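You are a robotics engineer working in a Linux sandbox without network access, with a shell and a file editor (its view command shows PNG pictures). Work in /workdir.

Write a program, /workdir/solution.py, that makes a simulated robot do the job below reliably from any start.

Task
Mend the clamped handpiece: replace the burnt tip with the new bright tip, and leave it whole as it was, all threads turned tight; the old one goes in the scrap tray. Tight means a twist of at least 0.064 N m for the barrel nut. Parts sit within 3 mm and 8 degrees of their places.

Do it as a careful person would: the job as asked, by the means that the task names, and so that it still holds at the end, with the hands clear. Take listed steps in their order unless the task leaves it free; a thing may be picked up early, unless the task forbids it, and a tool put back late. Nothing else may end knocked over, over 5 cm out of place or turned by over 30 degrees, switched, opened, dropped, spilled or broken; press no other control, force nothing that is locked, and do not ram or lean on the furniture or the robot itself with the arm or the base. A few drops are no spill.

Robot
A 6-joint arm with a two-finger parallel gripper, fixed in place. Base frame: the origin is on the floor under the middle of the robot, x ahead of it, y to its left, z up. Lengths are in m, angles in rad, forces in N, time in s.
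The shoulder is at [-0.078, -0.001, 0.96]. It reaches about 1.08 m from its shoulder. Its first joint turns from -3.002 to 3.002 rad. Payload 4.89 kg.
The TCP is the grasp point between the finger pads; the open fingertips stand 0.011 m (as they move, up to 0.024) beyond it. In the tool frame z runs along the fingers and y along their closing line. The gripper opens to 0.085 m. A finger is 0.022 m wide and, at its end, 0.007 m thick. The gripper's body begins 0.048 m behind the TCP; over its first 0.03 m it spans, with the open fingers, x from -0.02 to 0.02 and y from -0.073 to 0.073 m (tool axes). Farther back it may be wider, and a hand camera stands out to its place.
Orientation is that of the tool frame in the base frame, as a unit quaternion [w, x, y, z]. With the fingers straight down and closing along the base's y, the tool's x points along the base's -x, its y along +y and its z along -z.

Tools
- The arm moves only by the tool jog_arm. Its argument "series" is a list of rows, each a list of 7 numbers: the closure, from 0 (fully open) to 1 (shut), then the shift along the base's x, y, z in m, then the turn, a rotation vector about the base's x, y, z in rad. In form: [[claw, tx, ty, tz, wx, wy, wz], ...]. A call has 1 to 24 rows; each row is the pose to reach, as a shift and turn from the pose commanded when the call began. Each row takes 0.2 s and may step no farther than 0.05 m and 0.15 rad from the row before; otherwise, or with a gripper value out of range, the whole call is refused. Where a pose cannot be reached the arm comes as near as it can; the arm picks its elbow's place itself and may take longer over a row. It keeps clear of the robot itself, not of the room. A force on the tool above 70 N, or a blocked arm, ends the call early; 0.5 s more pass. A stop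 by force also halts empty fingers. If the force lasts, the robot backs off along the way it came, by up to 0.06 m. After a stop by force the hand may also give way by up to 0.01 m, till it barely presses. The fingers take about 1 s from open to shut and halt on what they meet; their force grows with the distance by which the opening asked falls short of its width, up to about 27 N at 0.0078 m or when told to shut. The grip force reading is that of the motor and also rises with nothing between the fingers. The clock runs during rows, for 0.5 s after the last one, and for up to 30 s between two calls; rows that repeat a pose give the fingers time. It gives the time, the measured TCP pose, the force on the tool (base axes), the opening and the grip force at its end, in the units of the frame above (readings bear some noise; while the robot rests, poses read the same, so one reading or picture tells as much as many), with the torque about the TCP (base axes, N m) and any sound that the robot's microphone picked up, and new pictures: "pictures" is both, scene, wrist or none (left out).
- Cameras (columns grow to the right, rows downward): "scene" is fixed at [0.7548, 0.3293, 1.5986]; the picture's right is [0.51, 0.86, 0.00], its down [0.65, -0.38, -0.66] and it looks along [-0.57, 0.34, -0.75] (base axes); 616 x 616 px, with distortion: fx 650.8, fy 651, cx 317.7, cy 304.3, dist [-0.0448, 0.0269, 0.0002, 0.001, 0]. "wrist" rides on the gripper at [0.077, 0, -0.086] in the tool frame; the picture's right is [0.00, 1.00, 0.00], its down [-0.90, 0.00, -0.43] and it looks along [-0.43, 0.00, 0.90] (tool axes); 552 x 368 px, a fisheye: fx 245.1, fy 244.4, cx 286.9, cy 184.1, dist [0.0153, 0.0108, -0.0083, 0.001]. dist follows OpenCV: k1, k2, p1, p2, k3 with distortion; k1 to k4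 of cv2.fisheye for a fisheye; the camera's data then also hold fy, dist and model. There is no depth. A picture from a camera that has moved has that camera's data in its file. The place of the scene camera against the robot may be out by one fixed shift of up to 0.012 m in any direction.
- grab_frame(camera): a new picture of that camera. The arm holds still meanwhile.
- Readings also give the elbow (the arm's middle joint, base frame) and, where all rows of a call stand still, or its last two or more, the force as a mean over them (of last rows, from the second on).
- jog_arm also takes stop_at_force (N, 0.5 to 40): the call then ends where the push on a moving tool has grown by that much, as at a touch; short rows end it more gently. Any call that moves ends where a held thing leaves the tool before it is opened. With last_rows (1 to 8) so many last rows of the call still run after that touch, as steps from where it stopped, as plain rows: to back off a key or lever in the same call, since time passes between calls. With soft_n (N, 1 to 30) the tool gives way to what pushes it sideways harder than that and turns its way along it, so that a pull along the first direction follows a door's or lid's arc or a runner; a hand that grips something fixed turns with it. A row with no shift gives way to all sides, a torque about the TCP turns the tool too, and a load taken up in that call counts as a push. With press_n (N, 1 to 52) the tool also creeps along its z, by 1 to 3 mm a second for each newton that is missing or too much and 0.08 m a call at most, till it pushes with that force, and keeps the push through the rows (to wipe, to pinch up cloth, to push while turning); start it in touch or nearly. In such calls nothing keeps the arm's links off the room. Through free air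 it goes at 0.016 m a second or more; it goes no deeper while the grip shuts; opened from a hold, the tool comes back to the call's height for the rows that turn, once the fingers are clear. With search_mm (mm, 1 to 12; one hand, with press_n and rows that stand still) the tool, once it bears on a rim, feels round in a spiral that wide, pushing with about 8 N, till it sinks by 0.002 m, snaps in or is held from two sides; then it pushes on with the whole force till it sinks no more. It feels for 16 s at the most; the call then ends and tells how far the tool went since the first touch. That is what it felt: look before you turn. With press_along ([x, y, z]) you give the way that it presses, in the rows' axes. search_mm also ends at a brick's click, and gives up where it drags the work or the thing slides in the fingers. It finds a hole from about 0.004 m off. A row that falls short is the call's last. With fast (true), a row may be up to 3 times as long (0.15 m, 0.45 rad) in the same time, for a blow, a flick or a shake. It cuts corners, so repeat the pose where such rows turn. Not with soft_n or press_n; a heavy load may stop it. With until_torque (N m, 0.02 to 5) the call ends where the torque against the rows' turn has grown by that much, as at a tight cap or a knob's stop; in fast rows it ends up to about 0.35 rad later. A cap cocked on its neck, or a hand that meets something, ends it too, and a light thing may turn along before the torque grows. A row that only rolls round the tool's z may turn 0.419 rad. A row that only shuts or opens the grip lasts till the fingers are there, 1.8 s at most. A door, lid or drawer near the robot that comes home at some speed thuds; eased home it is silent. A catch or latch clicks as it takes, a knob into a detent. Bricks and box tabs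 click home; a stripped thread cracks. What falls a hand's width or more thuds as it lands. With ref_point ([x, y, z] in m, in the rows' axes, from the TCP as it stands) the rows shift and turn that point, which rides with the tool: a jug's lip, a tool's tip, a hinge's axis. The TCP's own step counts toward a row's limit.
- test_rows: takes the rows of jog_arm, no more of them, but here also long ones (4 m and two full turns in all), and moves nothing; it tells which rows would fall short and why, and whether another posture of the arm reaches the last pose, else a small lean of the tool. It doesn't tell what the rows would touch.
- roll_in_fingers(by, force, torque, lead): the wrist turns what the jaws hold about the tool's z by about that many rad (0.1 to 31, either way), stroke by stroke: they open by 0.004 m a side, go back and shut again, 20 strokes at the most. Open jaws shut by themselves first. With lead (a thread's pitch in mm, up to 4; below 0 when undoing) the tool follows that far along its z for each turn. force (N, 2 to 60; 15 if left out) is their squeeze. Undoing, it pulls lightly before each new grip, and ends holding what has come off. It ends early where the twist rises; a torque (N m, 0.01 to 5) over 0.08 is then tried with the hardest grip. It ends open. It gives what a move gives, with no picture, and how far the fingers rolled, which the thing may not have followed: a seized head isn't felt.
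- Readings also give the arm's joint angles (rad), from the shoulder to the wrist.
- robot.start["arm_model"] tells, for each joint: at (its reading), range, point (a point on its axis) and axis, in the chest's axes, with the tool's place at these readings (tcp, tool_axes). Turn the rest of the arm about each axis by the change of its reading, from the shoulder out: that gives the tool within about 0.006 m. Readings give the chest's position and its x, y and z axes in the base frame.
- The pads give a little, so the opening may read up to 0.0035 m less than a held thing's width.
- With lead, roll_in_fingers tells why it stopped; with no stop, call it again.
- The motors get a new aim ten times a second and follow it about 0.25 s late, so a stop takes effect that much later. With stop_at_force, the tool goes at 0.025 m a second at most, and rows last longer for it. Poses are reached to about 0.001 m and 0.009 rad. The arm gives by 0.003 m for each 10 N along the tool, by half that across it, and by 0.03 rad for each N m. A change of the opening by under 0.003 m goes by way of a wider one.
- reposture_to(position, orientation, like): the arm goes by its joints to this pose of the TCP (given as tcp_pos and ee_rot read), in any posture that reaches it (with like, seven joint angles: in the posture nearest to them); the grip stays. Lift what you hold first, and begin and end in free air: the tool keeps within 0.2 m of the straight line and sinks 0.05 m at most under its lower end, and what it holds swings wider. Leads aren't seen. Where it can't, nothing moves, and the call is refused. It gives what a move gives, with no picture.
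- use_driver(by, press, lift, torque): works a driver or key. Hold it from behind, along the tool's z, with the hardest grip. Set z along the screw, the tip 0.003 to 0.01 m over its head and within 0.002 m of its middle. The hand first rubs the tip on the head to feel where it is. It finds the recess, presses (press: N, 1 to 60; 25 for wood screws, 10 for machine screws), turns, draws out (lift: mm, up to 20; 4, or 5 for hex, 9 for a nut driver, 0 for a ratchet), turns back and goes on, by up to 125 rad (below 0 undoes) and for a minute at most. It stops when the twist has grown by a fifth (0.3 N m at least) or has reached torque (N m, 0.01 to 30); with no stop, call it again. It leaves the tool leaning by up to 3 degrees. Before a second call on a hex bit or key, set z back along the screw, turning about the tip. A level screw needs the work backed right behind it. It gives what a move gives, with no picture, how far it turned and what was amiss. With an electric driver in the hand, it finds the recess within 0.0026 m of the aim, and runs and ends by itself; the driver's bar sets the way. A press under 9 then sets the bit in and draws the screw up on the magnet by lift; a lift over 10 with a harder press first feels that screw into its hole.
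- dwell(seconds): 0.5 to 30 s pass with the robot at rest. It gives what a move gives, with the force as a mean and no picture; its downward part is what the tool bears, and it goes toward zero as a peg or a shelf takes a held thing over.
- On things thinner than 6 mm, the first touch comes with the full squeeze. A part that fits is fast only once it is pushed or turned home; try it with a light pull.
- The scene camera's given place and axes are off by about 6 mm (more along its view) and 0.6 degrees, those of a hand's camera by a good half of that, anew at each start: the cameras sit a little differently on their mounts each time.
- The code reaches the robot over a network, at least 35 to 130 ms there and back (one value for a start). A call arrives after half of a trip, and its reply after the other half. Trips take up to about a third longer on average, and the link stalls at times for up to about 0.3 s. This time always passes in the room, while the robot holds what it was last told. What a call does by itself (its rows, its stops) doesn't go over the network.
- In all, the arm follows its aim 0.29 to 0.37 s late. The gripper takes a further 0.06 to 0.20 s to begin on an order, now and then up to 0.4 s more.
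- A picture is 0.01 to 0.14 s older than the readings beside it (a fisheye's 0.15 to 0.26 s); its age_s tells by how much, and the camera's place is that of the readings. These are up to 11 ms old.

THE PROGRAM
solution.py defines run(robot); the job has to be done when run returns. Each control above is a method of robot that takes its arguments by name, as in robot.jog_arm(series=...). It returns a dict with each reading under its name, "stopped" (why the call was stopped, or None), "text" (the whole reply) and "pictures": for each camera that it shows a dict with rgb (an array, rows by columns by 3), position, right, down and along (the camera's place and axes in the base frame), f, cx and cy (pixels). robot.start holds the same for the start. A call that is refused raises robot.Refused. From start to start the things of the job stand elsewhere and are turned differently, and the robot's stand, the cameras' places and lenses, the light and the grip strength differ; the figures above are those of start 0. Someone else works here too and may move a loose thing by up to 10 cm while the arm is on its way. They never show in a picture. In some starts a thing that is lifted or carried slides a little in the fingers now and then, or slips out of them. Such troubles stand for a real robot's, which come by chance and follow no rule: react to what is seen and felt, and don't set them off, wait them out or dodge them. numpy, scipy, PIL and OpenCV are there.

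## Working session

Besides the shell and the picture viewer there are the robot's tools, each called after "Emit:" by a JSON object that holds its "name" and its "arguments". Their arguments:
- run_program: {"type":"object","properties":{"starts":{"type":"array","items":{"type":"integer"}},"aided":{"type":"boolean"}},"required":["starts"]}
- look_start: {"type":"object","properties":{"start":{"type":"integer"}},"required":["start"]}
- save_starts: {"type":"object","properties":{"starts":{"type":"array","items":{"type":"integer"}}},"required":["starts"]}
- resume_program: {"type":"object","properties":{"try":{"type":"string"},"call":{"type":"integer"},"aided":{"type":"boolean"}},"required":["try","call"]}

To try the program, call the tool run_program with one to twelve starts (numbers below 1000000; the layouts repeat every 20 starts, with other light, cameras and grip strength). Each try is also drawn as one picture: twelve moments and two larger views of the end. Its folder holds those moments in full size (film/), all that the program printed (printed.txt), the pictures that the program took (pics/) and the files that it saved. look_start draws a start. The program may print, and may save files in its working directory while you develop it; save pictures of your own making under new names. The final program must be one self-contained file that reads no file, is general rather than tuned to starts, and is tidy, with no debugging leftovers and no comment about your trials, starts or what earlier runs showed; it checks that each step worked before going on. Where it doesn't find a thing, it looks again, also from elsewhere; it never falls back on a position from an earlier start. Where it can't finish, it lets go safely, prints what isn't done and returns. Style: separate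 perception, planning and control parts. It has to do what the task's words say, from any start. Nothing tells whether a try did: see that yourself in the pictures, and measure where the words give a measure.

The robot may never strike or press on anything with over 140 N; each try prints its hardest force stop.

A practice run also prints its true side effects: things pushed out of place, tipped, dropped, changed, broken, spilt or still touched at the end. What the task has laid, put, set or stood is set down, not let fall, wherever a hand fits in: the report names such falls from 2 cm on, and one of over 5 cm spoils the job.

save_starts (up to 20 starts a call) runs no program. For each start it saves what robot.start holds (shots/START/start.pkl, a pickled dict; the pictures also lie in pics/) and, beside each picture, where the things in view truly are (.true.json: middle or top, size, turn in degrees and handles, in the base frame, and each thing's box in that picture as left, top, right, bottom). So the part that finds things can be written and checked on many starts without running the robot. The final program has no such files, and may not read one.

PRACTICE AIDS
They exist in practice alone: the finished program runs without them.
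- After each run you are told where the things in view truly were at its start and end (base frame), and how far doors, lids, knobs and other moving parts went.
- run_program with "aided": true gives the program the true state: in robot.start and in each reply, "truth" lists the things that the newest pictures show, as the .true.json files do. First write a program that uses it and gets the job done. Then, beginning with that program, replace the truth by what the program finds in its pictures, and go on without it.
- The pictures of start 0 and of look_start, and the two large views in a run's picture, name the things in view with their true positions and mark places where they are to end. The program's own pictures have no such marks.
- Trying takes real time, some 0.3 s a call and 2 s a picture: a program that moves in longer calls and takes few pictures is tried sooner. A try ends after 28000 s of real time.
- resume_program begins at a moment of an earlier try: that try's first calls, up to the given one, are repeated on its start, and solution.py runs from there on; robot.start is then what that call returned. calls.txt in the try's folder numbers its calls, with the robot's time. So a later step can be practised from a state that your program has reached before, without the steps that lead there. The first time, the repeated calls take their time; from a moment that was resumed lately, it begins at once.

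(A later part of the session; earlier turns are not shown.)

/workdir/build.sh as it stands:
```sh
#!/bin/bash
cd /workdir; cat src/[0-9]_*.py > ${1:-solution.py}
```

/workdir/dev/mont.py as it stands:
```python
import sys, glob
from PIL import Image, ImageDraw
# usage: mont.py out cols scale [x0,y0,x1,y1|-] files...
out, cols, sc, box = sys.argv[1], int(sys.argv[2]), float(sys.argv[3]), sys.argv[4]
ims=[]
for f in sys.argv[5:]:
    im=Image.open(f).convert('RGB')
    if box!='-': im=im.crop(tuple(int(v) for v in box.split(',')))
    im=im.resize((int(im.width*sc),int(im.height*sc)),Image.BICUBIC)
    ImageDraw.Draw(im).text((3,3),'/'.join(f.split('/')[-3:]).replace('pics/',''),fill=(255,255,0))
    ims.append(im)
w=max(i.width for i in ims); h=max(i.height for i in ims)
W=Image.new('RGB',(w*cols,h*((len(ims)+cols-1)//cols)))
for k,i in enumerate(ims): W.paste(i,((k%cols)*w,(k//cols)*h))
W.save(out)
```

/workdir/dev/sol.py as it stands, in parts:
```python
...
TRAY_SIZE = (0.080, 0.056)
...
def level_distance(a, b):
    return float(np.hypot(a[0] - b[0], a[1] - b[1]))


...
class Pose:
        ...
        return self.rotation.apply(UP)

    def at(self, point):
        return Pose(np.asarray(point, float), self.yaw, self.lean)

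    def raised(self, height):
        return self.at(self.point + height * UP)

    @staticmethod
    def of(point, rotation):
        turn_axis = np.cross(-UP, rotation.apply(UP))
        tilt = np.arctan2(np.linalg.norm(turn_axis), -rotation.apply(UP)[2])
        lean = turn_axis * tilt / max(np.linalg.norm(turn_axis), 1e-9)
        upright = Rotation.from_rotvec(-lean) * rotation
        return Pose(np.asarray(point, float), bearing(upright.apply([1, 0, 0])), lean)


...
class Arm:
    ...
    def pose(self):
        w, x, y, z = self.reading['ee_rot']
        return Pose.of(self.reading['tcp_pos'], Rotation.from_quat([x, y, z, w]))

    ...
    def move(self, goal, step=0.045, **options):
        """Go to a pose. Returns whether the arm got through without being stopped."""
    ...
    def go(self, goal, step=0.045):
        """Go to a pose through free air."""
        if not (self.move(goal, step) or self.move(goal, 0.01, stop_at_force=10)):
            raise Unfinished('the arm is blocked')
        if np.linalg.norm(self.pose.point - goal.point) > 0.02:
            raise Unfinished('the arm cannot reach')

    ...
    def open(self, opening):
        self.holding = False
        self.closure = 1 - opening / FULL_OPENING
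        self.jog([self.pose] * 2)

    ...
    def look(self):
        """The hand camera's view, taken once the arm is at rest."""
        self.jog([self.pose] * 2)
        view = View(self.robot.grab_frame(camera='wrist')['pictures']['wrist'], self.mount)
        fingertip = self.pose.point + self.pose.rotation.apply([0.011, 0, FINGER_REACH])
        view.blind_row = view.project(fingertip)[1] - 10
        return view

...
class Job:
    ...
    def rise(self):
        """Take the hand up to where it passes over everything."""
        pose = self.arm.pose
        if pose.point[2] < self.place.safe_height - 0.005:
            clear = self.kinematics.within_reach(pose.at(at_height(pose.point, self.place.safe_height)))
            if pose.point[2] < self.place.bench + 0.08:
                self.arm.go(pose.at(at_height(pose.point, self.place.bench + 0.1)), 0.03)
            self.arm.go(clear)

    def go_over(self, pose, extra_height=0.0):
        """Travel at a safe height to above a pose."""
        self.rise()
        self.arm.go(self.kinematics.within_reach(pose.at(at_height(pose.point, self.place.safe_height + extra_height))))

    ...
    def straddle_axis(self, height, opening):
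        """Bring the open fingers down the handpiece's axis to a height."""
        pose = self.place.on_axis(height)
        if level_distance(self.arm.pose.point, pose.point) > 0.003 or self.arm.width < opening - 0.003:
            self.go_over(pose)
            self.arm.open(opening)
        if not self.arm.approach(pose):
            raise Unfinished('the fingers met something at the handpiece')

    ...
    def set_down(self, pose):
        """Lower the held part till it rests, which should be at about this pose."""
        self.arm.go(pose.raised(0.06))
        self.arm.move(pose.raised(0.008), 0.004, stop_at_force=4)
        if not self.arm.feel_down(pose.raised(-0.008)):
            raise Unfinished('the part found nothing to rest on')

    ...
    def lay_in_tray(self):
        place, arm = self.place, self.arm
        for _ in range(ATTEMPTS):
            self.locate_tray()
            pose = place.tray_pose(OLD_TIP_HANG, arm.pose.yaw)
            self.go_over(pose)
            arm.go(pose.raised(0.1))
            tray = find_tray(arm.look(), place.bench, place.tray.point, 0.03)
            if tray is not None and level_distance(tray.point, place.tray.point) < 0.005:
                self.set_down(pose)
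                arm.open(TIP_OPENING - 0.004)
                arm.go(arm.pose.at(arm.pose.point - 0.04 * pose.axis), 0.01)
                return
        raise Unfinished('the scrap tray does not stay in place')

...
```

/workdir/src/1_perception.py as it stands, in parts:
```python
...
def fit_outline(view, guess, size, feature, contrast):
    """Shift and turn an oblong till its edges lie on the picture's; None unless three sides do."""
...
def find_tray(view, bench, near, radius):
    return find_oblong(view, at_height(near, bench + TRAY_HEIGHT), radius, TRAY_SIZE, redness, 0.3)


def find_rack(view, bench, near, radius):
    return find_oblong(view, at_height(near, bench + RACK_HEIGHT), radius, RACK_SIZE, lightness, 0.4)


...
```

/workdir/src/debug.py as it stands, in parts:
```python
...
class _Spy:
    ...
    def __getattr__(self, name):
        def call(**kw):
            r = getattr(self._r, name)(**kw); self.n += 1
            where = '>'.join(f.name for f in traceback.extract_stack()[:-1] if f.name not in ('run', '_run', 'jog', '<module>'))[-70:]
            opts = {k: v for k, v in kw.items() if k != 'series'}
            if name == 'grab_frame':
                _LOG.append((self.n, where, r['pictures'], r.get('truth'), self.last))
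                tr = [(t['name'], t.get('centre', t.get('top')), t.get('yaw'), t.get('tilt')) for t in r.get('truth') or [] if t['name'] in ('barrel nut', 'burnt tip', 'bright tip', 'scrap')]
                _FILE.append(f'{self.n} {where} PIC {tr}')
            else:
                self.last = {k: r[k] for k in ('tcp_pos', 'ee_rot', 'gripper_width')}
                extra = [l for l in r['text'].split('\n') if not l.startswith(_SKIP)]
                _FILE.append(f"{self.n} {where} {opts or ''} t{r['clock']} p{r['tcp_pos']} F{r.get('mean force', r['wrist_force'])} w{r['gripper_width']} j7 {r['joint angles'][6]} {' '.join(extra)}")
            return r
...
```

```bash
cd /workdir; cut -c1-260 runs/018_start20/trace.txt | sed -n 1,85p
```

```text
1 dule_as_main>_run_code>survey>first_sight_of_clamp>clamp_below>go>move  t2.8 p[0.4112, 0.6516, 1.2208] F[0.9, 0.4, -0.1] w0.0853 j7 -0.021 
2 _module_as_main>_run_code>survey>first_sight_of_clamp>clamp_below>look  t3.9 p[0.4112, 0.6516, 1.2205] F[-0.01, 0.01, 0.04] w0.0853 j7 -0.019 
3 _module_as_main>_run_code>survey>first_sight_of_clamp>clamp_below>look PIC [('bright tip', [0.438, 0.602, 0.79], 58.0, 0), ('barrel nut', [0.41, 0.679, 0.913], 45.0, 0), ('burnt tip', [0.41, 0.679, 0.931], 45.0, 0), ('scrap', [0.538, 0.646, 0.764], 114.0, No
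4 _run_module_as_main>_run_code>survey>go>move  t8.0 p[0.4089, 0.6773, 1.0137] F[0.7, 0.3, 0.0] w0.0853 j7 1.696 
5 _run_module_as_main>_run_code>survey>look  t9.1 p[0.4089, 0.677, 1.0136] F[0.0, 0.17, 0.0] w0.0853 j7 1.695 
6 _run_module_as_main>_run_code>survey>look PIC [('bright tip', [0.438, 0.602, 0.79], 58.0, 0), ('barrel nut', [0.41, 0.679, 0.913], 45.0, 0), ('burnt tip', [0.41, 0.679, 0.931], 45.0, 0), ('scrap', [0.538, 0.646, 0.764], 114.0, None)]
7 _run_module_as_main>_run_code>survey>go>move  t10.7 p[0.4329, 0.7082, 1.034] F[0.5, 0.2, 0.2] w0.0853 j7 1.7 
8 _run_module_as_main>_run_code>survey>look  t11.8 p[0.4328, 0.7082, 1.0337] F[0.17, 0.12, 0.23] w0.0853 j7 1.7 
9 _run_module_as_main>_run_code>survey>look PIC [('bright tip', [0.438, 0.602, 0.79], 58.0, 0), ('barrel nut', [0.41, 0.679, 0.913], 45.0, 0), ('burnt tip', [0.41, 0.679, 0.931], 45.0, 0), ('scrap', [0.538, 0.646, 0.764], 114.0, None)]
10 _run_module_as_main>_run_code>survey>go>move  t15.9 p[0.4091, 0.6762, 1.0137] F[0.5, 0.0, 0.5] w0.0853 j7 0.129 
11 _run_module_as_main>_run_code>survey>look  t17.0 p[0.4091, 0.6763, 1.0135] F[-0.11, -0.05, -0.13] w0.0853 j7 0.131 
12 _run_module_as_main>_run_code>survey>look PIC [('bright tip', [0.438, 0.602, 0.79], 58.0, 0), ('barrel nut', [0.41, 0.679, 0.913], 45.0, 0), ('burnt tip', [0.41, 0.679, 0.931], 45.0, 0), ('scrap', [0.538, 0.646, 0.764], 114.0, None)]
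13 _run_module_as_main>_run_code>survey>go>move  t21.0 p[0.4337, 0.7087, 1.033] F[0.8, 0.4, -0.5] w0.0853 j7 -1.447 
14 _run_module_as_main>_run_code>survey>look  t22.2 p[0.4337, 0.7087, 1.0329] F[0.32, 0.37, -0.07] w0.0853 j7 -1.445 
15 _run_module_as_main>_run_code>survey>look PIC [('bright tip', [0.438, 0.602, 0.79], 58.0, 0), ('barrel nut', [0.41, 0.679, 0.913], 45.0, 0), ('burnt tip', [0.41, 0.679, 0.931], 45.0, 0), ('scrap', [0.538, 0.646, 0.764], 114.0, None)]
16 _run_module_as_main>_run_code>survey>go>move  t23.8 p[0.4094, 0.6763, 1.0126] F[0.7, -0.9, -0.2] w0.0853 j7 -1.447 
17 _run_module_as_main>_run_code>survey>look  t24.9 p[0.4095, 0.6763, 1.0131] F[-0.12, 0.12, 0.14] w0.0853 j7 -1.445 
18 _run_module_as_main>_run_code>survey>look PIC [('bright tip', [0.438, 0.602, 0.79], 58.0, 0), ('barrel nut', [0.41, 0.679, 0.913], 45.0, 0), ('burnt tip', [0.41, 0.679, 0.931], 45.0, 0), ('scrap', [0.538, 0.646, 0.764], 114.0, None)]
19 as_main>_run_code>take_nut_off>unscrew_nut>straddle_axis>approach>move {'stop_at_force': 8} t31.2 p[0.4098, 0.6781, 0.9135] F[-0.3, -0.4, -1.0] w0.0853 j7 0.002 
20 _run_module_as_main>_run_code>take_nut_off>unscrew_nut>close_on  t33.7 p[0.4096, 0.6782, 0.9137] F[-0.43, 0.21, 0.01] w0.0176 j7 0.002 
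21 _run_module_as_main>_run_code>take_nut_off>unscrew_nut>roll {'by': -31, 'force': 20, 'lead': np.float64(-0.75)} t100.1 p[0.4095, 0.6787, 0.9158] F[-0.11, 0.19, 0.06] w0.0272 j7 -2.615 fingers rolled: -15.184 strokes: 6
22 module_as_main>_run_code>take_nut_off>unscrew_nut>recentre>settle>move {'stop_at_force': 10} t105.0 p[0.4096, 0.6786, 0.9159] F[0.4, 0.0, -0.2] w0.0272 j7 0.0 
23 module_as_main>_run_code>take_nut_off>unscrew_nut>recentre>settle>move {'stop_at_force': 10} t105.9 p[0.4105, 0.6781, 0.9158] F[0.2, -0.6, 0.5] w0.0272 j7 -0.003 
24 _run_module_as_main>_run_code>take_nut_off>unscrew_nut>roll {'by': -31, 'force': 20, 'lead': np.float64(-0.75)} t171.7 p[0.4105, 0.6788, 0.9176] F[-0.09, 0.06, 0.03] w0.0264 j7 -2.608 fingers rolled: -15.184 strokes: 6
25 module_as_main>_run_code>take_nut_off>unscrew_nut>recentre>settle>move {'stop_at_force': 10} t176.6 p[0.4105, 0.6787, 0.9176] F[0.3, 0.0, 0.3] w0.0264 j7 -0.003 
26 _run_module_as_main>_run_code>take_nut_off>unscrew_nut>roll {'by': -31, 'force': 20, 'lead': np.float64(-0.75)} t212.9 p[0.41, 0.679, 0.9235] F[0.1, 0.2, 0.5] w0.017 j7 -2.615 fingers rolled: -8.901 strokes: 4 stopped: it has come off its thread and is stil
27 n_module_as_main>_run_code>take_nut_off>unscrew_nut>lift_off_axis>move {'stop_at_force': 12} t215.5 p[0.4094, 0.6783, 0.9489] F[-0.4, 0.4, -0.6] w0.017 j7 -2.615 
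28 n_module_as_main>_run_code>take_nut_off>unscrew_nut>lift_off_axis>move {'stop_at_force': 12} t218.0 p[0.4107, 0.6788, 0.9742] F[-0.1, -0.2, 0.0] w0.017 j7 -2.613 
29 n_module_as_main>_run_code>take_nut_off>unscrew_nut>lift_off_axis>move {'stop_at_force': 12} t220.5 p[0.4107, 0.679, 0.9988] F[-0.8, 0.1, 0.5] w0.017 j7 -2.613 
30 s_main>_run_code>take_nut_off>stand_nut>look_over>go_over>rise>go>move  t221.8 p[0.4108, 0.679, 1.0072] F[-0.5, 0.0, 0.3] w0.017 j7 -2.613 
31 ule_as_main>_run_code>take_nut_off>stand_nut>look_over>go_over>go>move  t227.0 p[0.4328, 0.7092, 1.0073] F[1.1, 0.2, -1.0] w0.017 j7 0.188 
32 ule_as_main>_run_code>take_nut_off>stand_nut>look_over>go_over>go>move  t230.7 p[0.4501, 0.73, 1.0077] F[0.3, 0.3, -0.3] w0.017 j7 2.1 
33 _run_module_as_main>_run_code>take_nut_off>stand_nut>look_over>look  t231.8 p[0.4501, 0.7299, 1.0078] F[-0.18, -0.05, 0.07] w0.017 j7 2.098 
34 _run_module_as_main>_run_code>take_nut_off>stand_nut>look_over>look PIC [('bright tip', [0.438, 0.602, 0.79], 58.0, 0), ('barrel nut', [0.45, 0.73, 1.006], -139.0, 0), ('burnt tip', [0.41, 0.679, 0.931], 47.0, 0), ('scrap', [0.538, 0.646, 0.764], 114.0, Non
35 _run_module_as_main>_run_code>take_nut_off>stand_nut>go_over>go>move  t233.1 p[0.4298, 0.7767, 1.0079] F[0.0, 0.3, -1.0] w0.017 j7 2.15 
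36 _run_module_as_main>_run_code>take_nut_off>stand_nut>set_down>go>move  t234.6 p[0.4304, 0.7755, 0.8483] F[-0.3, -0.1, 0.9] w0.017 j7 2.155 
37 _run_module_as_main>_run_code>take_nut_off>stand_nut>set_down>move {'stop_at_force': 4} t238.1 p[0.4298, 0.7775, 0.7946] F[0.2, 0.0, 0.1] w0.017 j7 2.157 
38 odule_as_main>_run_code>take_nut_off>stand_nut>set_down>feel_down>move {'stop_at_force': 2.5} t242.2 p[0.4298, 0.7774, 0.789] F[0.5, 0.0, 0.5] w0.017 j7 2.157 stopped in row 17: the force on the tool changed by as much as was asked; the commanded pose now l
39 odule_as_main>_run_code>take_nut_off>stand_nut>set_down>feel_down>move {'seconds': 0.5} t243.3 p[0.4298, 0.7774, 0.789] F[0.08, 0.03, 0.26] w0.017 j7 2.157 
40 odule_as_main>_run_code>take_nut_off>stand_nut>set_down>feel_down>move {'stop_at_force': 2.5} t244.9 p[0.4298, 0.7773, 0.789] F[1.0, 0.2, 0.0] w0.017 j7 2.149 stopped in row 5: the force on the tool changed by as much as was asked; the commanded pose now li
41 odule_as_main>_run_code>take_nut_off>stand_nut>set_down>feel_down>move {'seconds': 0.5} t246.0 p[0.4297, 0.7774, 0.789] F[0.25, -0.02, 0.45] w0.017 j7 2.149 
42 _run_module_as_main>_run_code>take_nut_off>stand_nut>open  t247.5 p[0.431, 0.7772, 0.789] F[-0.05, 0.18, 0.15] w0.0405 j7 2.147 
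43 _run_module_as_main>_run_code>take_nut_off>stand_nut>go>move  t249.2 p[0.4301, 0.7774, 0.8594] F[-0.5, 0.0, 0.7] w0.0405 j7 2.147 
44 run_code>scrap_old_tip>pull_old_tip>straddle_axis>go_over>rise>go>move  t250.7 p[0.4304, 0.7765, 1.0058] F[-0.2, 0.1, -0.7] w0.0405 j7 2.147 
45 ain>_run_code>scrap_old_tip>pull_old_tip>straddle_axis>go_over>go>move  t254.9 p[0.4106, 0.6792, 1.0091] F[-0.5, -0.5, -0.6] w0.0405 j7 -0.002 
46 module_as_main>_run_code>scrap_old_tip>pull_old_tip>straddle_axis>open  t256.4 p[0.4105, 0.6793, 1.0092] F[-0.07, 0.07, -0.14] w0.0282 j7 0.0 
47 _main>_run_code>scrap_old_tip>pull_old_tip>straddle_axis>approach>move {'stop_at_force': 8} t259.7 p[0.4092, 0.6788, 0.9461] F[-0.4, -0.9, 0.5] w0.0282 j7 0.003 
48 run_code>scrap_old_tip>pull_old_tip>straddle_axis>approach>settle>move {'stop_at_force': 10} t260.6 p[0.41, 0.6787, 0.9462] F[0.0, -0.6, 0.6] w0.0282 j7 0.002 
49 _run_module_as_main>_run_code>scrap_old_tip>pull_old_tip>close_on  t262.5 p[0.41, 0.6787, 0.9461] F[-0.07, -0.06, -0.25] w0.0063 j7 0.0 
50 module_as_main>_run_code>scrap_old_tip>pull_old_tip>lift_off_axis>move {'stop_at_force': 12} t265.1 p[0.4108, 0.6768, 0.9716] F[-0.1, 0.4, 0.7] w0.0063 j7 0.0 
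51 module_as_main>_run_code>scrap_old_tip>pull_old_tip>lift_off_axis>move {'stop_at_force': 12} t267.6 p[0.4095, 0.6794, 0.9972] F[-0.4, -0.8, 0.7] w0.0063 j7 0.0 
52 _in_tray>locate_tray>locate>views_about>look_over>go_over>rise>go>move  t268.5 p[0.4095, 0.6793, 1.007] F[-0.4, 0.0, 0.3] w0.0063 j7 0.0 
53 p>lay_in_tray>locate_tray>locate>views_about>look_over>go_over>go>move  t270.0 p[0.5681, 0.6855, 1.0088] F[0.3, -0.7, 1.1] w0.0063 j7 -0.143 
54 crap_old_tip>lay_in_tray>locate_tray>locate>views_about>look_over>look  t271.1 p[0.5681, 0.6852, 1.0082] F[0.12, 0.07, -0.1] w0.0063 j7 -0.143 
55 crap_old_tip>lay_in_tray>locate_tray>locate>views_about>look_over>look PIC [('bright tip', [0.438, 0.602, 0.79], 58.0, 0), ('barrel nut', [0.43, 0.777, 0.787], -139.0, 0), ('burnt tip', [0.569, 0.686, 0.993], 46.0, 0), ('scrap', [0.538, 0.646, 0.764], 114.0
56 run_module_as_main>_run_code>scrap_old_tip>lay_in_tray>go_over>go>move  t275.0 p[0.5208, 0.6218, 1.0073] F[0.1, -0.9, -0.2] w0.0063 j7 0.649 
57 _run_module_as_main>_run_code>scrap_old_tip>lay_in_tray>go>move  t276.3 p[0.5377, 0.6464, 0.8965] F[-0.3, 0.8, -0.6] w0.0063 j7 0.67 
58 _run_module_as_main>_run_code>scrap_old_tip>lay_in_tray>look  t277.4 p[0.5379, 0.6459, 0.8966] F[-0.12, 0.22, -0.09] w0.0063 j7 0.67 
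59 _run_module_as_main>_run_code>scrap_old_tip>lay_in_tray>look PIC [('bright tip', [0.438, 0.602, 0.79], 58.0, 0), ('barrel nut', [0.43, 0.777, 0.787], -139.0, 0), ('burnt tip', [0.53, 0.646, 0.883], -13.0, 32), ('scrap', [0.538, 0.646, 0.764], 114.0, None)]
60 _in_tray>locate_tray>locate>views_about>look_over>go_over>rise>go>move  t278.9 p[0.5205, 0.6206, 1.0067] F[0.3, 0.8, 0.1] w0.0063 j7 0.66 
61 p>lay_in_tray>locate_tray>locate>views_about>look_over>go_over>go>move  t280.6 p[0.5881, 0.6423, 1.0087] F[-0.7, -0.7, -0.1] w0.0063 j7 0.806 
62 crap_old_tip>lay_in_tray>locate_tray>locate>views_about>look_over>look  t281.7 p[0.5882, 0.6422, 1.0087] F[-0.25, -0.29, 0.3] w0.0063 j7 0.808 
63 crap_old_tip>lay_in_tray>locate_tray>locate>views_about>look_over>look PIC [('bright tip', [0.438, 0.602, 0.79], 58.0, 0), ('barrel nut', [0.43, 0.777, 0.787], -139.0, 0), ('burnt tip', [0.589, 0.642, 0.994], -12.0, 0), ('scrap', [0.538, 0.646, 0.764], 114.
64 run_module_as_main>_run_code>scrap_old_tip>lay_in_tray>go_over>go>move  t284.2 p[0.521, 0.6222, 1.007] F[-0.6, 0.6, 0.1] w0.0063 j7 0.66 
65 _run_module_as_main>_run_code>scrap_old_tip>lay_in_tray>go>move  t285.6 p[0.5379, 0.6446, 0.8987] F[-0.2, 0.5, 0.5] w0.0063 j7 0.654 
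66 _run_module_as_main>_run_code>scrap_old_tip>lay_in_tray>look  t286.7 p[0.5378, 0.6442, 0.8987] F[-0.52, 0.23, -0.22] w0.0063 j7 0.654 
67 _run_module_as_main>_run_code>scrap_old_tip>lay_in_tray>look PIC [('bright tip', [0.438, 0.602, 0.79], 58.0, 0), ('barrel nut', [0.43, 0.777, 0.787], -139.0, 0), ('burnt tip', [0.531, 0.645, 0.885], -13.0, 32), ('scrap', [0.538, 0.646, 0.764], 114.0, None)]
68 _in_tray>locate_tray>locate>views_about>look_over>go_over>rise>go>move  t288.2 p[0.5205, 0.6197, 1.0059] F[0.0, 0.4, -0.2] w0.0063 j7 0.646 
69 p>lay_in_tray>locate_tray>locate>views_about>look_over>go_over>go>move  t289.9 p[0.5876, 0.6419, 1.0087] F[0.1, -0.2, -0.5] w0.0063 j7 0.798 
70 crap_old_tip>lay_in_tray>locate_tray>locate>views_about>look_over>look  t291.0 p[0.5876, 0.6418, 1.0085] F[0.1, -0.26, -0.1] w0.0063 j7 0.798 
71 crap_old_tip>lay_in_tray>locate_tray>locate>views_about>look_over>look PIC [('bright tip', [0.438, 0.602, 0.79], 58.0, 0), ('barrel nut', [0.43, 0.777, 0.787], -139.0, 0), ('burnt tip', [0.588, 0.642, 0.993], -12.0, 0), ('scrap', [0.538, 0.646, 0.764], 114.
72 run_module_as_main>_run_code>scrap_old_tip>lay_in_tray>go_over>go>move  t293.6 p[0.5217, 0.6214, 1.0074] F[0.9, -0.3, -1.0] w0.0063 j7 0.651 
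73 _run_module_as_main>_run_code>scrap_old_tip>lay_in_tray>go>move  t294.9 p[0.5384, 0.6457, 0.8965] F[0.3, 0.1, 0.5] w0.0063 j7 0.661 
74 _run_module_as_main>_run_code>scrap_old_tip>lay_in_tray>look  t296.0 p[0.538, 0.6457, 0.8962] F[0.01, -0.24, 0.1] w0.0063 j7 0.663 
75 _run_module_as_main>_run_code>scrap_old_tip>lay_in_tray>look PIC [('bright tip', [0.438, 0.602, 0.79], 58.0, 0), ('barrel nut', [0.43, 0.777, 0.787], -139.0, 0), ('burnt tip', [0.531, 0.646, 0.883], -13.0, 32), ('scrap', [0.538, 0.646, 0.764], 114.0, None)]
76 _in_tray>locate_tray>locate>views_about>look_over>go_over>rise>go>move  t297.5 p[0.5201, 0.622, 1.0082] F[0.1, -0.2, 0.2] w0.0063 j7 0.653 
77 p>lay_in_tray>locate_tray>locate>views_about>look_over>go_over>go>move  t299.2 p[0.5886, 0.642, 1.008] F[0.2, -0.4, -0.5] w0.0063 j7 0.801 
78 crap_old_tip>lay_in_tray>locate_tray>locate>views_about>look_over>look  t300.3 p[0.5888, 0.6418, 1.0081] F[0.09, -0.18, 0.0] w0.0063 j7 0.801 
79 crap_old_tip>lay_in_tray>locate_tray>locate>views_about>look_over>look PIC [('bright tip', [0.438, 0.602, 0.79], 58.0, 0), ('barrel nut', [0.43, 0.777, 0.787], -139.0, 0), ('burnt tip', [0.589, 0.642, 0.993], -12.0, 0), ('scrap', [0.538, 0.646, 0.764], 114.
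80 run_module_as_main>_run_code>scrap_old_tip>lay_in_tray>go_over>go>move  t302.6 p[0.5204, 0.621, 1.0075] F[-0.6, -0.2, -0.2] w0.0063 j7 0.651 
81 _run_module_as_main>_run_code>scrap_old_tip>lay_in_tray>go>move  t303.9 p[0.5375, 0.6447, 0.897] F[0.0, 0.6, -0.5] w0.0063 j7 0.658 
82 _run_module_as_main>_run_code>scrap_old_tip>lay_in_tray>look  t305.0 p[0.5375, 0.6445, 0.897] F[-0.02, -0.1, 0.15] w0.0063 j7 0.658 
83 _run_module_as_main>_run_code>scrap_old_tip>lay_in_tray>look PIC [('bright tip', [0.438, 0.602, 0.79], 58.0, 0), ('barrel nut', [0.43, 0.777, 0.787], -139.0, 0), ('burnt tip', [0.53, 0.645, 0.884], -13.0, 31), ('scrap', [0.538, 0.646, 0.764], 114.0, None)]
84 _in_tray>locate_tray>locate>views_about>look_over>go_over>rise>go>move  t306.6 p[0.5228, 0.6254, 1.0077] F[1.0, 0.4, 0.3] w0.0063 j7 0.651 
85 p>lay_in_tray>locate_tray>locate>views_about>look_over>go_over>go>move  t308.3 p[0.5885, 0.6414, 1.0073] F[-0.4, -0.2, -0.5] w0.0063 j7 0.798 
```

```bash
cd /workdir; ls runs/018_start20/pics | grep png | tr '\n' ' '; python3 dev/mont.py /tmp/m.png 2 1 - $(ls runs/018_start20/pics/*wrist.png | sed -n 7,10p)
```

```text
000_scene.png 000_wrist.png 003_wrist.png 007_wrist.png 010_wrist.png 014_wrist.png 018_wrist.png 021_wrist.png 043_wrist.png 067_wrist.png 071_wrist.png 075_wrist.png 080_wrist.png 084_wrist.png 088_wrist.png 092_wrist.png 097_wrist.png 101_wrist.png 105_wrist.png 109_wrist.png 114_wrist.png 118_wrist.png 121_wrist.png 125_wrist.png 129_wrist.png 132_wrist.png 133_scene.png 
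```

View /tmp/m.png

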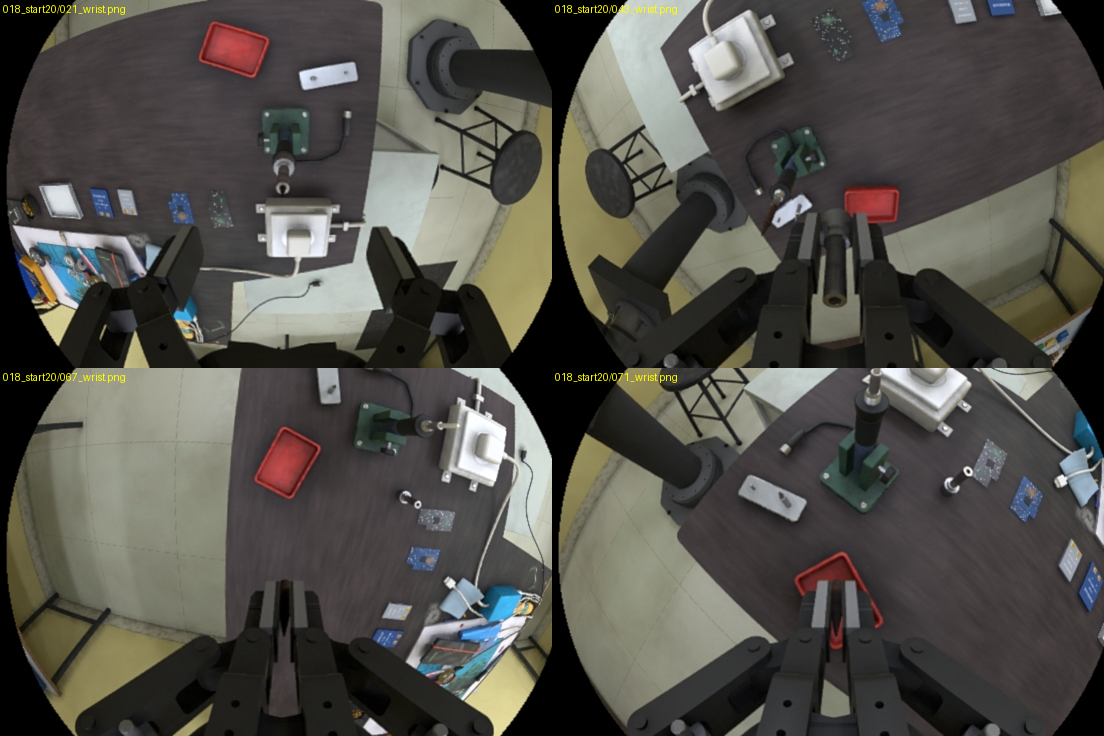

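```bash
cd /workdir; python3 - <<'E'
p='src/4_job.py'; s=open(p).read()
s=s.replace('''            self.go_over(pose)
            arm.go(pose.raised(0.1))
            tray = find_tray(arm.look(), place.bench, place.tray.point, 0.03)
''','''            self.go_over(pose.backed(0.11))
            arm.go(pose.backed(0.11))
            tray = follow_tray(arm.look(), place.tray)
''')
s=s.replace("arm.go(arm.pose.at(arm.pose.point - 0.04 * pose.axis), 0.01)","arm.go(arm.pose.backed(0.04), 0.01)")
s=s.replace("self.arm.go(pose.raised(0.06))\n        self.arm.move(pose.raised(0.008)","self.arm.go(pose.raised(0.04))\n        self.arm.move(pose.raised(0.008)")
s=s.replace('''        if level_distance(self.arm.pose.point, pose.point) > 0.003 or self.arm.width < opening - 0.003:
            self.go_over(pose)
            self.arm.open(opening)
''','''        self.go_over(pose)
        self.arm.open(opening)
''')
s=s.replace("if pose.point[2] < self.place.safe_height - 0.005:","if pose.point[2] < self.place.safe_height - 0.012:")
open(p,'w').write(s)
p='src/2_planning.py'; s=open(p).read()
s=s.replace('''    @staticmethod
    def of(''','''    def backed(self, distance):
        return self.at(self.point - distance * self.axis)

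    @staticmethod
    def of(''')
open(p,'w').write(s)
p='src/1_perception.py'; s=open(p).read()
s=s.replace('''def find_rack(''','''def follow_tray(view, tray):
    """The tray measured anew close to where it was, or None if it is no longer there."""
    return fit_outline(view, tray, TRAY_SIZE, redness, 0.3)


def find_rack(''')
open(p,'w').write(s)
p='src/debug.py'; s=open(p).read()
s=s.replace("if f.name not in ('run', '_run', 'jog', '<module>'))[-70:]","if f.name not in ('run', '_run', 'jog', '<module>', '_run_module_as_main', '_run_code', 'move', 'go'))[-60:]")
s=s.replace("' '.join(extra)}","' '.join(extra)[:200]}")
open(p,'w').write(s)
E
cat > dbg.sh <<'E'
#!/bin/bash
cd /workdir; ./build.sh dev/sol.py; cat dev/sol.py src/debug.py > solution.py
E
chmod +x dbg.sh; ./dbg.sh
```

```text
(no output)
```

Emit:
{"name": "run_program", "arguments": {"starts": [20,21], "aided": true}}

```text
start 20: the program ran to its end; ended at 301 s after 74 calls; force stops 0; side effects: it old is still touched; picture: runs/019_start20/film.png
truly, at the start (base frame, m): bright tip middle [0.438, 0.602, 0.79], turned 58.0 degrees; barrel nut middle [0.41, 0.679, 0.913], turned 45.0 degrees; burnt tip middle [0.41, 0.679, 0.931], turned 45.0 degrees; scrap top [0.538, 0.646, 0.764], turned 114.0 degrees
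truly, at the end (base frame, m): bright tip middle [0.438, 0.602, 0.79], turned 58.0 degrees; barrel nut middle [0.43, 0.777, 0.787], turned -138.0 degrees; burnt tip middle [0.465, 0.737, 1.032], turned 39.0 degrees; scrap top [0.538, 0.646, 0.764], turned 114.0 degrees; charger plug middle [0.286, 0.774, 0.802], turned -135.0 degrees; scrap tray middle [0.538, 0.646, 0.769], turned 114.0 degrees; dead board middle [0.396, 0.849, 0.761], turned -129.0 degrees; tip rack middle [0.426, 0.584, 0.77], turned 58.0 degrees; donor board middle [0.445, 0.898, 0.761], turned -132.0 degrees; phone cell middle [0.53, 0.969, 0.763], turned -139.0 degrees; charger cord middle [0.304, 0.945, 0.78]; white usb-a plug middle [0.415, 0.982, 0.764], turned -162.0 degrees; phone cell middle [0.576, 1.022, 0.763], turned -139.0 degrees; cleaning rag middle [0.405, 1.044, 0.764]
Stopped: Unfinished('the arm cannot reach'). Not done: scrapping the burnt tip, fitting the bright tip, screwing the barrel nut tight.

start 21: the program ran to its end; ended at 331 s after 90 calls; force stops 0; side effects: it scrap was pushed out of place; it scrap is still touched; picture: runs/019_start21/film.png
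truly, at the start (base frame, m): bright tip middle [0.53, 0.111, 0.79], turned 7.0 degrees; barrel nut middle [0.57, 0.19, 0.913], turned 0.0 degrees; scrap top [0.615, 0.064, 0.764], turned 133.0 degrees
truly, at the end (base frame, m): bright tip middle [0.53, 0.111, 0.79], turned 7.0 degrees; barrel nut middle [0.716, 0.125, 0.787], turned -94.0 degrees; burnt tip middle [0.698, 0.206, 1.019], turned -33.0 degrees; scrap top [0.713, 0.205, 1.025], turned -84.0 degrees; scrap tray middle [0.71, 0.204, 1.029], turned -84.0 degrees; dead board middle [0.68, 0.32, 0.761], turned -174.0 degrees; donor board middle [0.75, 0.32, 0.761], turned -177.0 degrees; charger plug middle [0.55, 0.345, 0.802], turned 180.0 degrees; phone cell middle [0.86, 0.31, 0.763], turned 176.0 degrees; tip rack middle [0.508, 0.109, 0.77], turned 7.0 degrees; white usb-a plug middle [0.788, 0.4, 0.764], turned 153.0 degrees; charger cord middle [0.683, 0.453, 0.78]; cleaning rag middle [0.824, 0.452, 0.764]; wire offcut middle [0.873, 0.455, 0.764], turned -180.0 degrees
Stopped: Unfinished('the burnt tip is not in the tray'). Not done: scrapping the burnt tip, fitting the bright tip, screwing the barrel nut tight.
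```

```bash
cd /workdir; cut -c1-280 runs/019_start20/trace.txt | sed -n 50,62p; echo; cut -c1-300 runs/019_start21/trace.txt | sed -n 52,80p; ls runs/019_start21/pics | grep png | tr '\n' ' '; python3 dev/mont.py /tmp/m.png 3 1 - $(ls runs/019_start21/pics/*wrist.png | sed -n 9,13p) runs/019_start21/pics/[01]*[1-9]_scene.png
```

```text
50 scrap_old_tip>pull_old_tip>lift_off_axis {'stop_at_force': 12} t265.8 p[0.4098, 0.6783, 0.9715] F[-0.4, -0.8, 0.8] w0.0064 j7 0.0 
51 scrap_old_tip>pull_old_tip>lift_off_axis {'stop_at_force': 12} t268.3 p[0.4099, 0.6783, 0.9968] F[-0.4, 0.0, 0.2] w0.0064 j7 0.0 
52 lay_in_tray>locate_tray>locate>views_about>look_over>go_over  t269.9 p[0.5685, 0.6845, 1.0066] F[0.2, -0.6, 1.0] w0.0064 j7 -0.141 
53 ip>lay_in_tray>locate_tray>locate>views_about>look_over>look  t271.0 p[0.568, 0.6847, 1.0062] F[-0.25, 0.04, -0.2] w0.0064 j7 -0.14 
54 ip>lay_in_tray>locate_tray>locate>views_about>look_over>look PIC [('bright tip', [0.438, 0.602, 0.79], 58.0, 0), ('barrel nut', [0.43, 0.777, 0.787], -138.0, 0), ('burnt tip', [0.568, 0.684, 0.991], 39.0, 0), ('scrap', [0.538, 0.646, 0.764], 114.0, None)]
55 scrap_old_tip>lay_in_tray>go_over  t275.0 p[0.551, 0.5873, 1.0083] F[0.8, 0.2, 1.1] w0.0064 j7 0.6 
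56 scrap_old_tip>lay_in_tray  t276.3 p[0.5798, 0.6218, 0.9287] F[0.5, 0.8, 0.7] w0.0064 j7 0.611 out of reach, approached as far as the arm can: row 3 (row 3: joint 3 at its end (1 is at the shoulder); short by 0.012 m and 0.0 rad)
57 debug_look>rise  t277.6 p[0.5531, 0.5912, 1.008] F[0.5, -0.4, -0.1] w0.0064 j7 0.6 
58 debug_look>views_about>look_over>go_over  t279.3 p[0.4602, 0.6749, 1.0072] F[-0.3, 0.2, 0.1] w0.0064 j7 0.948 
59 debug_look>views_about>look_over>look  t280.4 p[0.4602, 0.6749, 1.0072] F[-0.35, -0.02, 0.06] w0.0064 j7 0.946 
60 debug_look>views_about>look_over>look PIC [('bright tip', [0.438, 0.602, 0.79], 58.0, 0), ('barrel nut', [0.43, 0.777, 0.787], -138.0, 0), ('burnt tip', [0.46, 0.675, 0.992], -19.0, 0), ('scrap', [0.538, 0.646, 0.764], 114.0, None)]
61 debug_look>views_about>look_over>go_over  t282.9 p[0.3919, 0.6551, 1.047] F[-0.5, -0.1, -0.2] w0.0064 j7 -0.003 
62 debug_look>views_about>look_over>look  t284.0 p[0.392, 0.6551, 1.0469] F[-0.03, -0.12, -0.25] w0.0064 j7 -0.002 

52 lay_in_tray>locate_tray>locate>views_about>look_over>go_over  t272.1 p[0.6653, 0.0684, 1.0088] F[-0.3, 1.0, -0.1] w0.0054 j7 -0.222 
53 ip>lay_in_tray>locate_tray>locate>views_about>look_over>look  t273.2 p[0.6651, 0.0686, 1.0085] F[-0.15, -0.11, -0.32] w0.0054 j7 -0.222 
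54 ip>lay_in_tray>locate_tray>locate>views_about>look_over>look PIC [('bright tip', [0.53, 0.111, 0.79], 7.0, 0), ('barrel nut', [0.716, 0.125, 0.787], -94.0, 0), ('burnt tip', [0.663, 0.068, 1.036], -16.0, 1), ('scrap', [0.615, 0.064, 0.764], 133.0, None)]
55 scrap_old_tip>lay_in_tray>go_over  t279.2 p[0.5815, 0.0283, 1.006] F[0.0, -0.9, 0.2] w0.0054 j7 1.792 
56 scrap_old_tip>lay_in_tray>go_over  t280.2 p[0.5729, 0.0243, 1.0073] F[-0.1, 1.1, -0.2] w0.0054 j7 1.963 
57 scrap_old_tip>lay_in_tray  t281.5 p[0.5745, 0.025, 0.8912] F[0.5, -0.2, -1.3] w0.0054 j7 1.979 
58 scrap_old_tip>lay_in_tray>look  t282.6 p[0.5745, 0.0248, 0.891] F[-0.15, 0.03, 0.01] w0.0054 j7 1.976 
59 scrap_old_tip>lay_in_tray>look PIC [('bright tip', [0.53, 0.111, 0.79], 7.0, 0), ('barrel nut', [0.716, 0.125, 0.787], -94.0, 0), ('burnt tip', [0.566, 0.016, 0.915], -162.0, 31), ('scrap', [0.615, 0.064, 0.764], 133.0, None)]
60 scrap_old_tip>lay_in_tray>set_down  t283.8 p[0.6178, 0.0656, 0.8375] F[-0.4, 0.3, -0.1] w0.0054 j7 2.121 
61 scrap_old_tip>lay_in_tray>set_down {'stop_at_force': 4} t286.3 p[0.6131, 0.0617, 0.804] F[0.5, -0.3, -0.3] w0.0054 j7 2.096 
62 scrap_old_tip>lay_in_tray>set_down>feel_down {'stop_at_force': 2.5} t291.4 p[0.6146, 0.0615, 0.7931] F[0.2, -0.8, -0.3] w0.0054 j7 2.096 
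63 scrap_old_tip>lay_in_tray>set_down>feel_down {'stop_at_force': 2.5} t293.7 p[0.6158, 0.0641, 0.7904] F[0.6, 0.3, 1.4] w0.0054 j7 2.114 stopped in row 9: the force on the tool changed by as much as was asked; the commanded pose now lies on the row's line, as far along as the tool got
64 scrap_old_tip>lay_in_tray>set_down>feel_down {'seconds': 0.5} t294.8 p[0.6159, 0.0641, 0.7904] F[-0.32, -0.15, 0.49] w0.0054 j7 2.114 
65 scrap_old_tip>lay_in_tray>set_down>feel_down {'stop_at_force': 2.5} t296.4 p[0.6157, 0.0638, 0.7904] F[1.2, -0.1, -0.7] w0.0054 j7 2.103 stopped in row 4: the force on the tool changed by as much as was asked; the commanded pose now lies on the row's line, as far along as the tool got
66 scrap_old_tip>lay_in_tray>set_down>feel_down {'seconds': 0.5} t297.5 p[0.6158, 0.0638, 0.7904] F[0.05, -0.34, -0.1] w0.0054 j7 2.103 
67 scrap_old_tip>lay_in_tray>open  t298.9 p[0.6158, 0.0638, 0.7906] F[-0.26, -0.07, 0.63] w0.0234 j7 2.103 
68 scrap_old_tip>lay_in_tray  t300.7 p[0.6008, 0.0491, 0.8236] F[0.0, 0.1, -0.3] w0.0234 j7 2.056 
69 scrap_old_tip>look_over>go_over>rise  t301.7 p[0.6005, 0.0491, 0.8611] F[-0.3, 0.5, -0.8] w0.0234 j7 2.056 
70 scrap_old_tip>look_over>go_over>rise  t303.2 p[0.6002, 0.048, 1.0055] F[-1.1, 0.2, 0.0] w0.0234 j7 2.054 
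71 scrap_old_tip>look_over>go_over  t305.2 p[0.5895, 0.0226, 1.0088] F[-0.7, -0.2, 0.5] w0.0234 j7 1.911 
72 scrap_old_tip>look_over>look  t306.3 p[0.5897, 0.0224, 1.0089] F[-0.21, -0.24, -0.38] w0.0234 j7 1.913 
73 scrap_old_tip>look_over>look PIC [('bright tip', [0.53, 0.111, 0.79], 7.0, 0), ('barrel nut', [0.716, 0.125, 0.787], -94.0, 0), ('burnt tip', [0.593, 0.022, 0.981], -162.0, 58), ('scrap', [0.582, 0.011, 0.986], 148.0, None)]
74 debug_look>views_about>look_over>go_over  t308.1 p[0.5543, 0.1412, 1.0066] F[-0.7, 0.5, -0.8] w0.0234 j7 1.908 
75 debug_look>views_about>look_over>look  t309.1 p[0.5543, 0.1412, 1.0065] F[-0.02, 0.19, -0.09] w0.0234 j7 1.909 
76 debug_look>views_about>look_over>look PIC [('bright tip', [0.53, 0.111, 0.79], 7.0, 0), ('barrel nut', [0.716, 0.125, 0.787], -94.0, 0), ('burnt tip', [0.558, 0.141, 0.978], -147.0, 58), ('scrap', [0.55, 0.128, 0.984], 161.0, None)]
77 debug_look>views_about>look_over>go_over  t313.1 p[0.5401, 0.1869, 1.0488] F[-1.2, -0.2, 0.0] w0.0234 j7 0.0 
78 debug_look>views_about>look_over>look  t314.2 p[0.5401, 0.1869, 1.0488] F[-0.21, 0.01, -0.49] w0.0234 j7 0.002 
79 debug_look>views_about>look_over>look PIC [('bright tip', [0.53, 0.111, 0.79], 7.0, 0), ('barrel nut', [0.716, 0.125, 0.787], -94.0, 0), ('burnt tip', [0.539, 0.19, 1.021], -33.0, 58), ('scrap', [0.554, 0.188, 1.026], -84.0, None)]
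80 debug_look>views_about>look_over>go_over  t317.6 p[0.5672, 0.219, 1.0467] F[-0.1, 0.4, 0.7] w0.0234 j7 1.625 
000_scene.png 000_wrist.png 003_wrist.png 007_wrist.png 010_wrist.png 014_wrist.png 018_wrist.png 021_wrist.png 042_wrist.png 065_wrist.png 070_wrist.png 085_wrist.png 089_wrist.png 092_wrist.png 095_wrist.png 100_wrist.png 103_wrist.png 104_scene.png 
```

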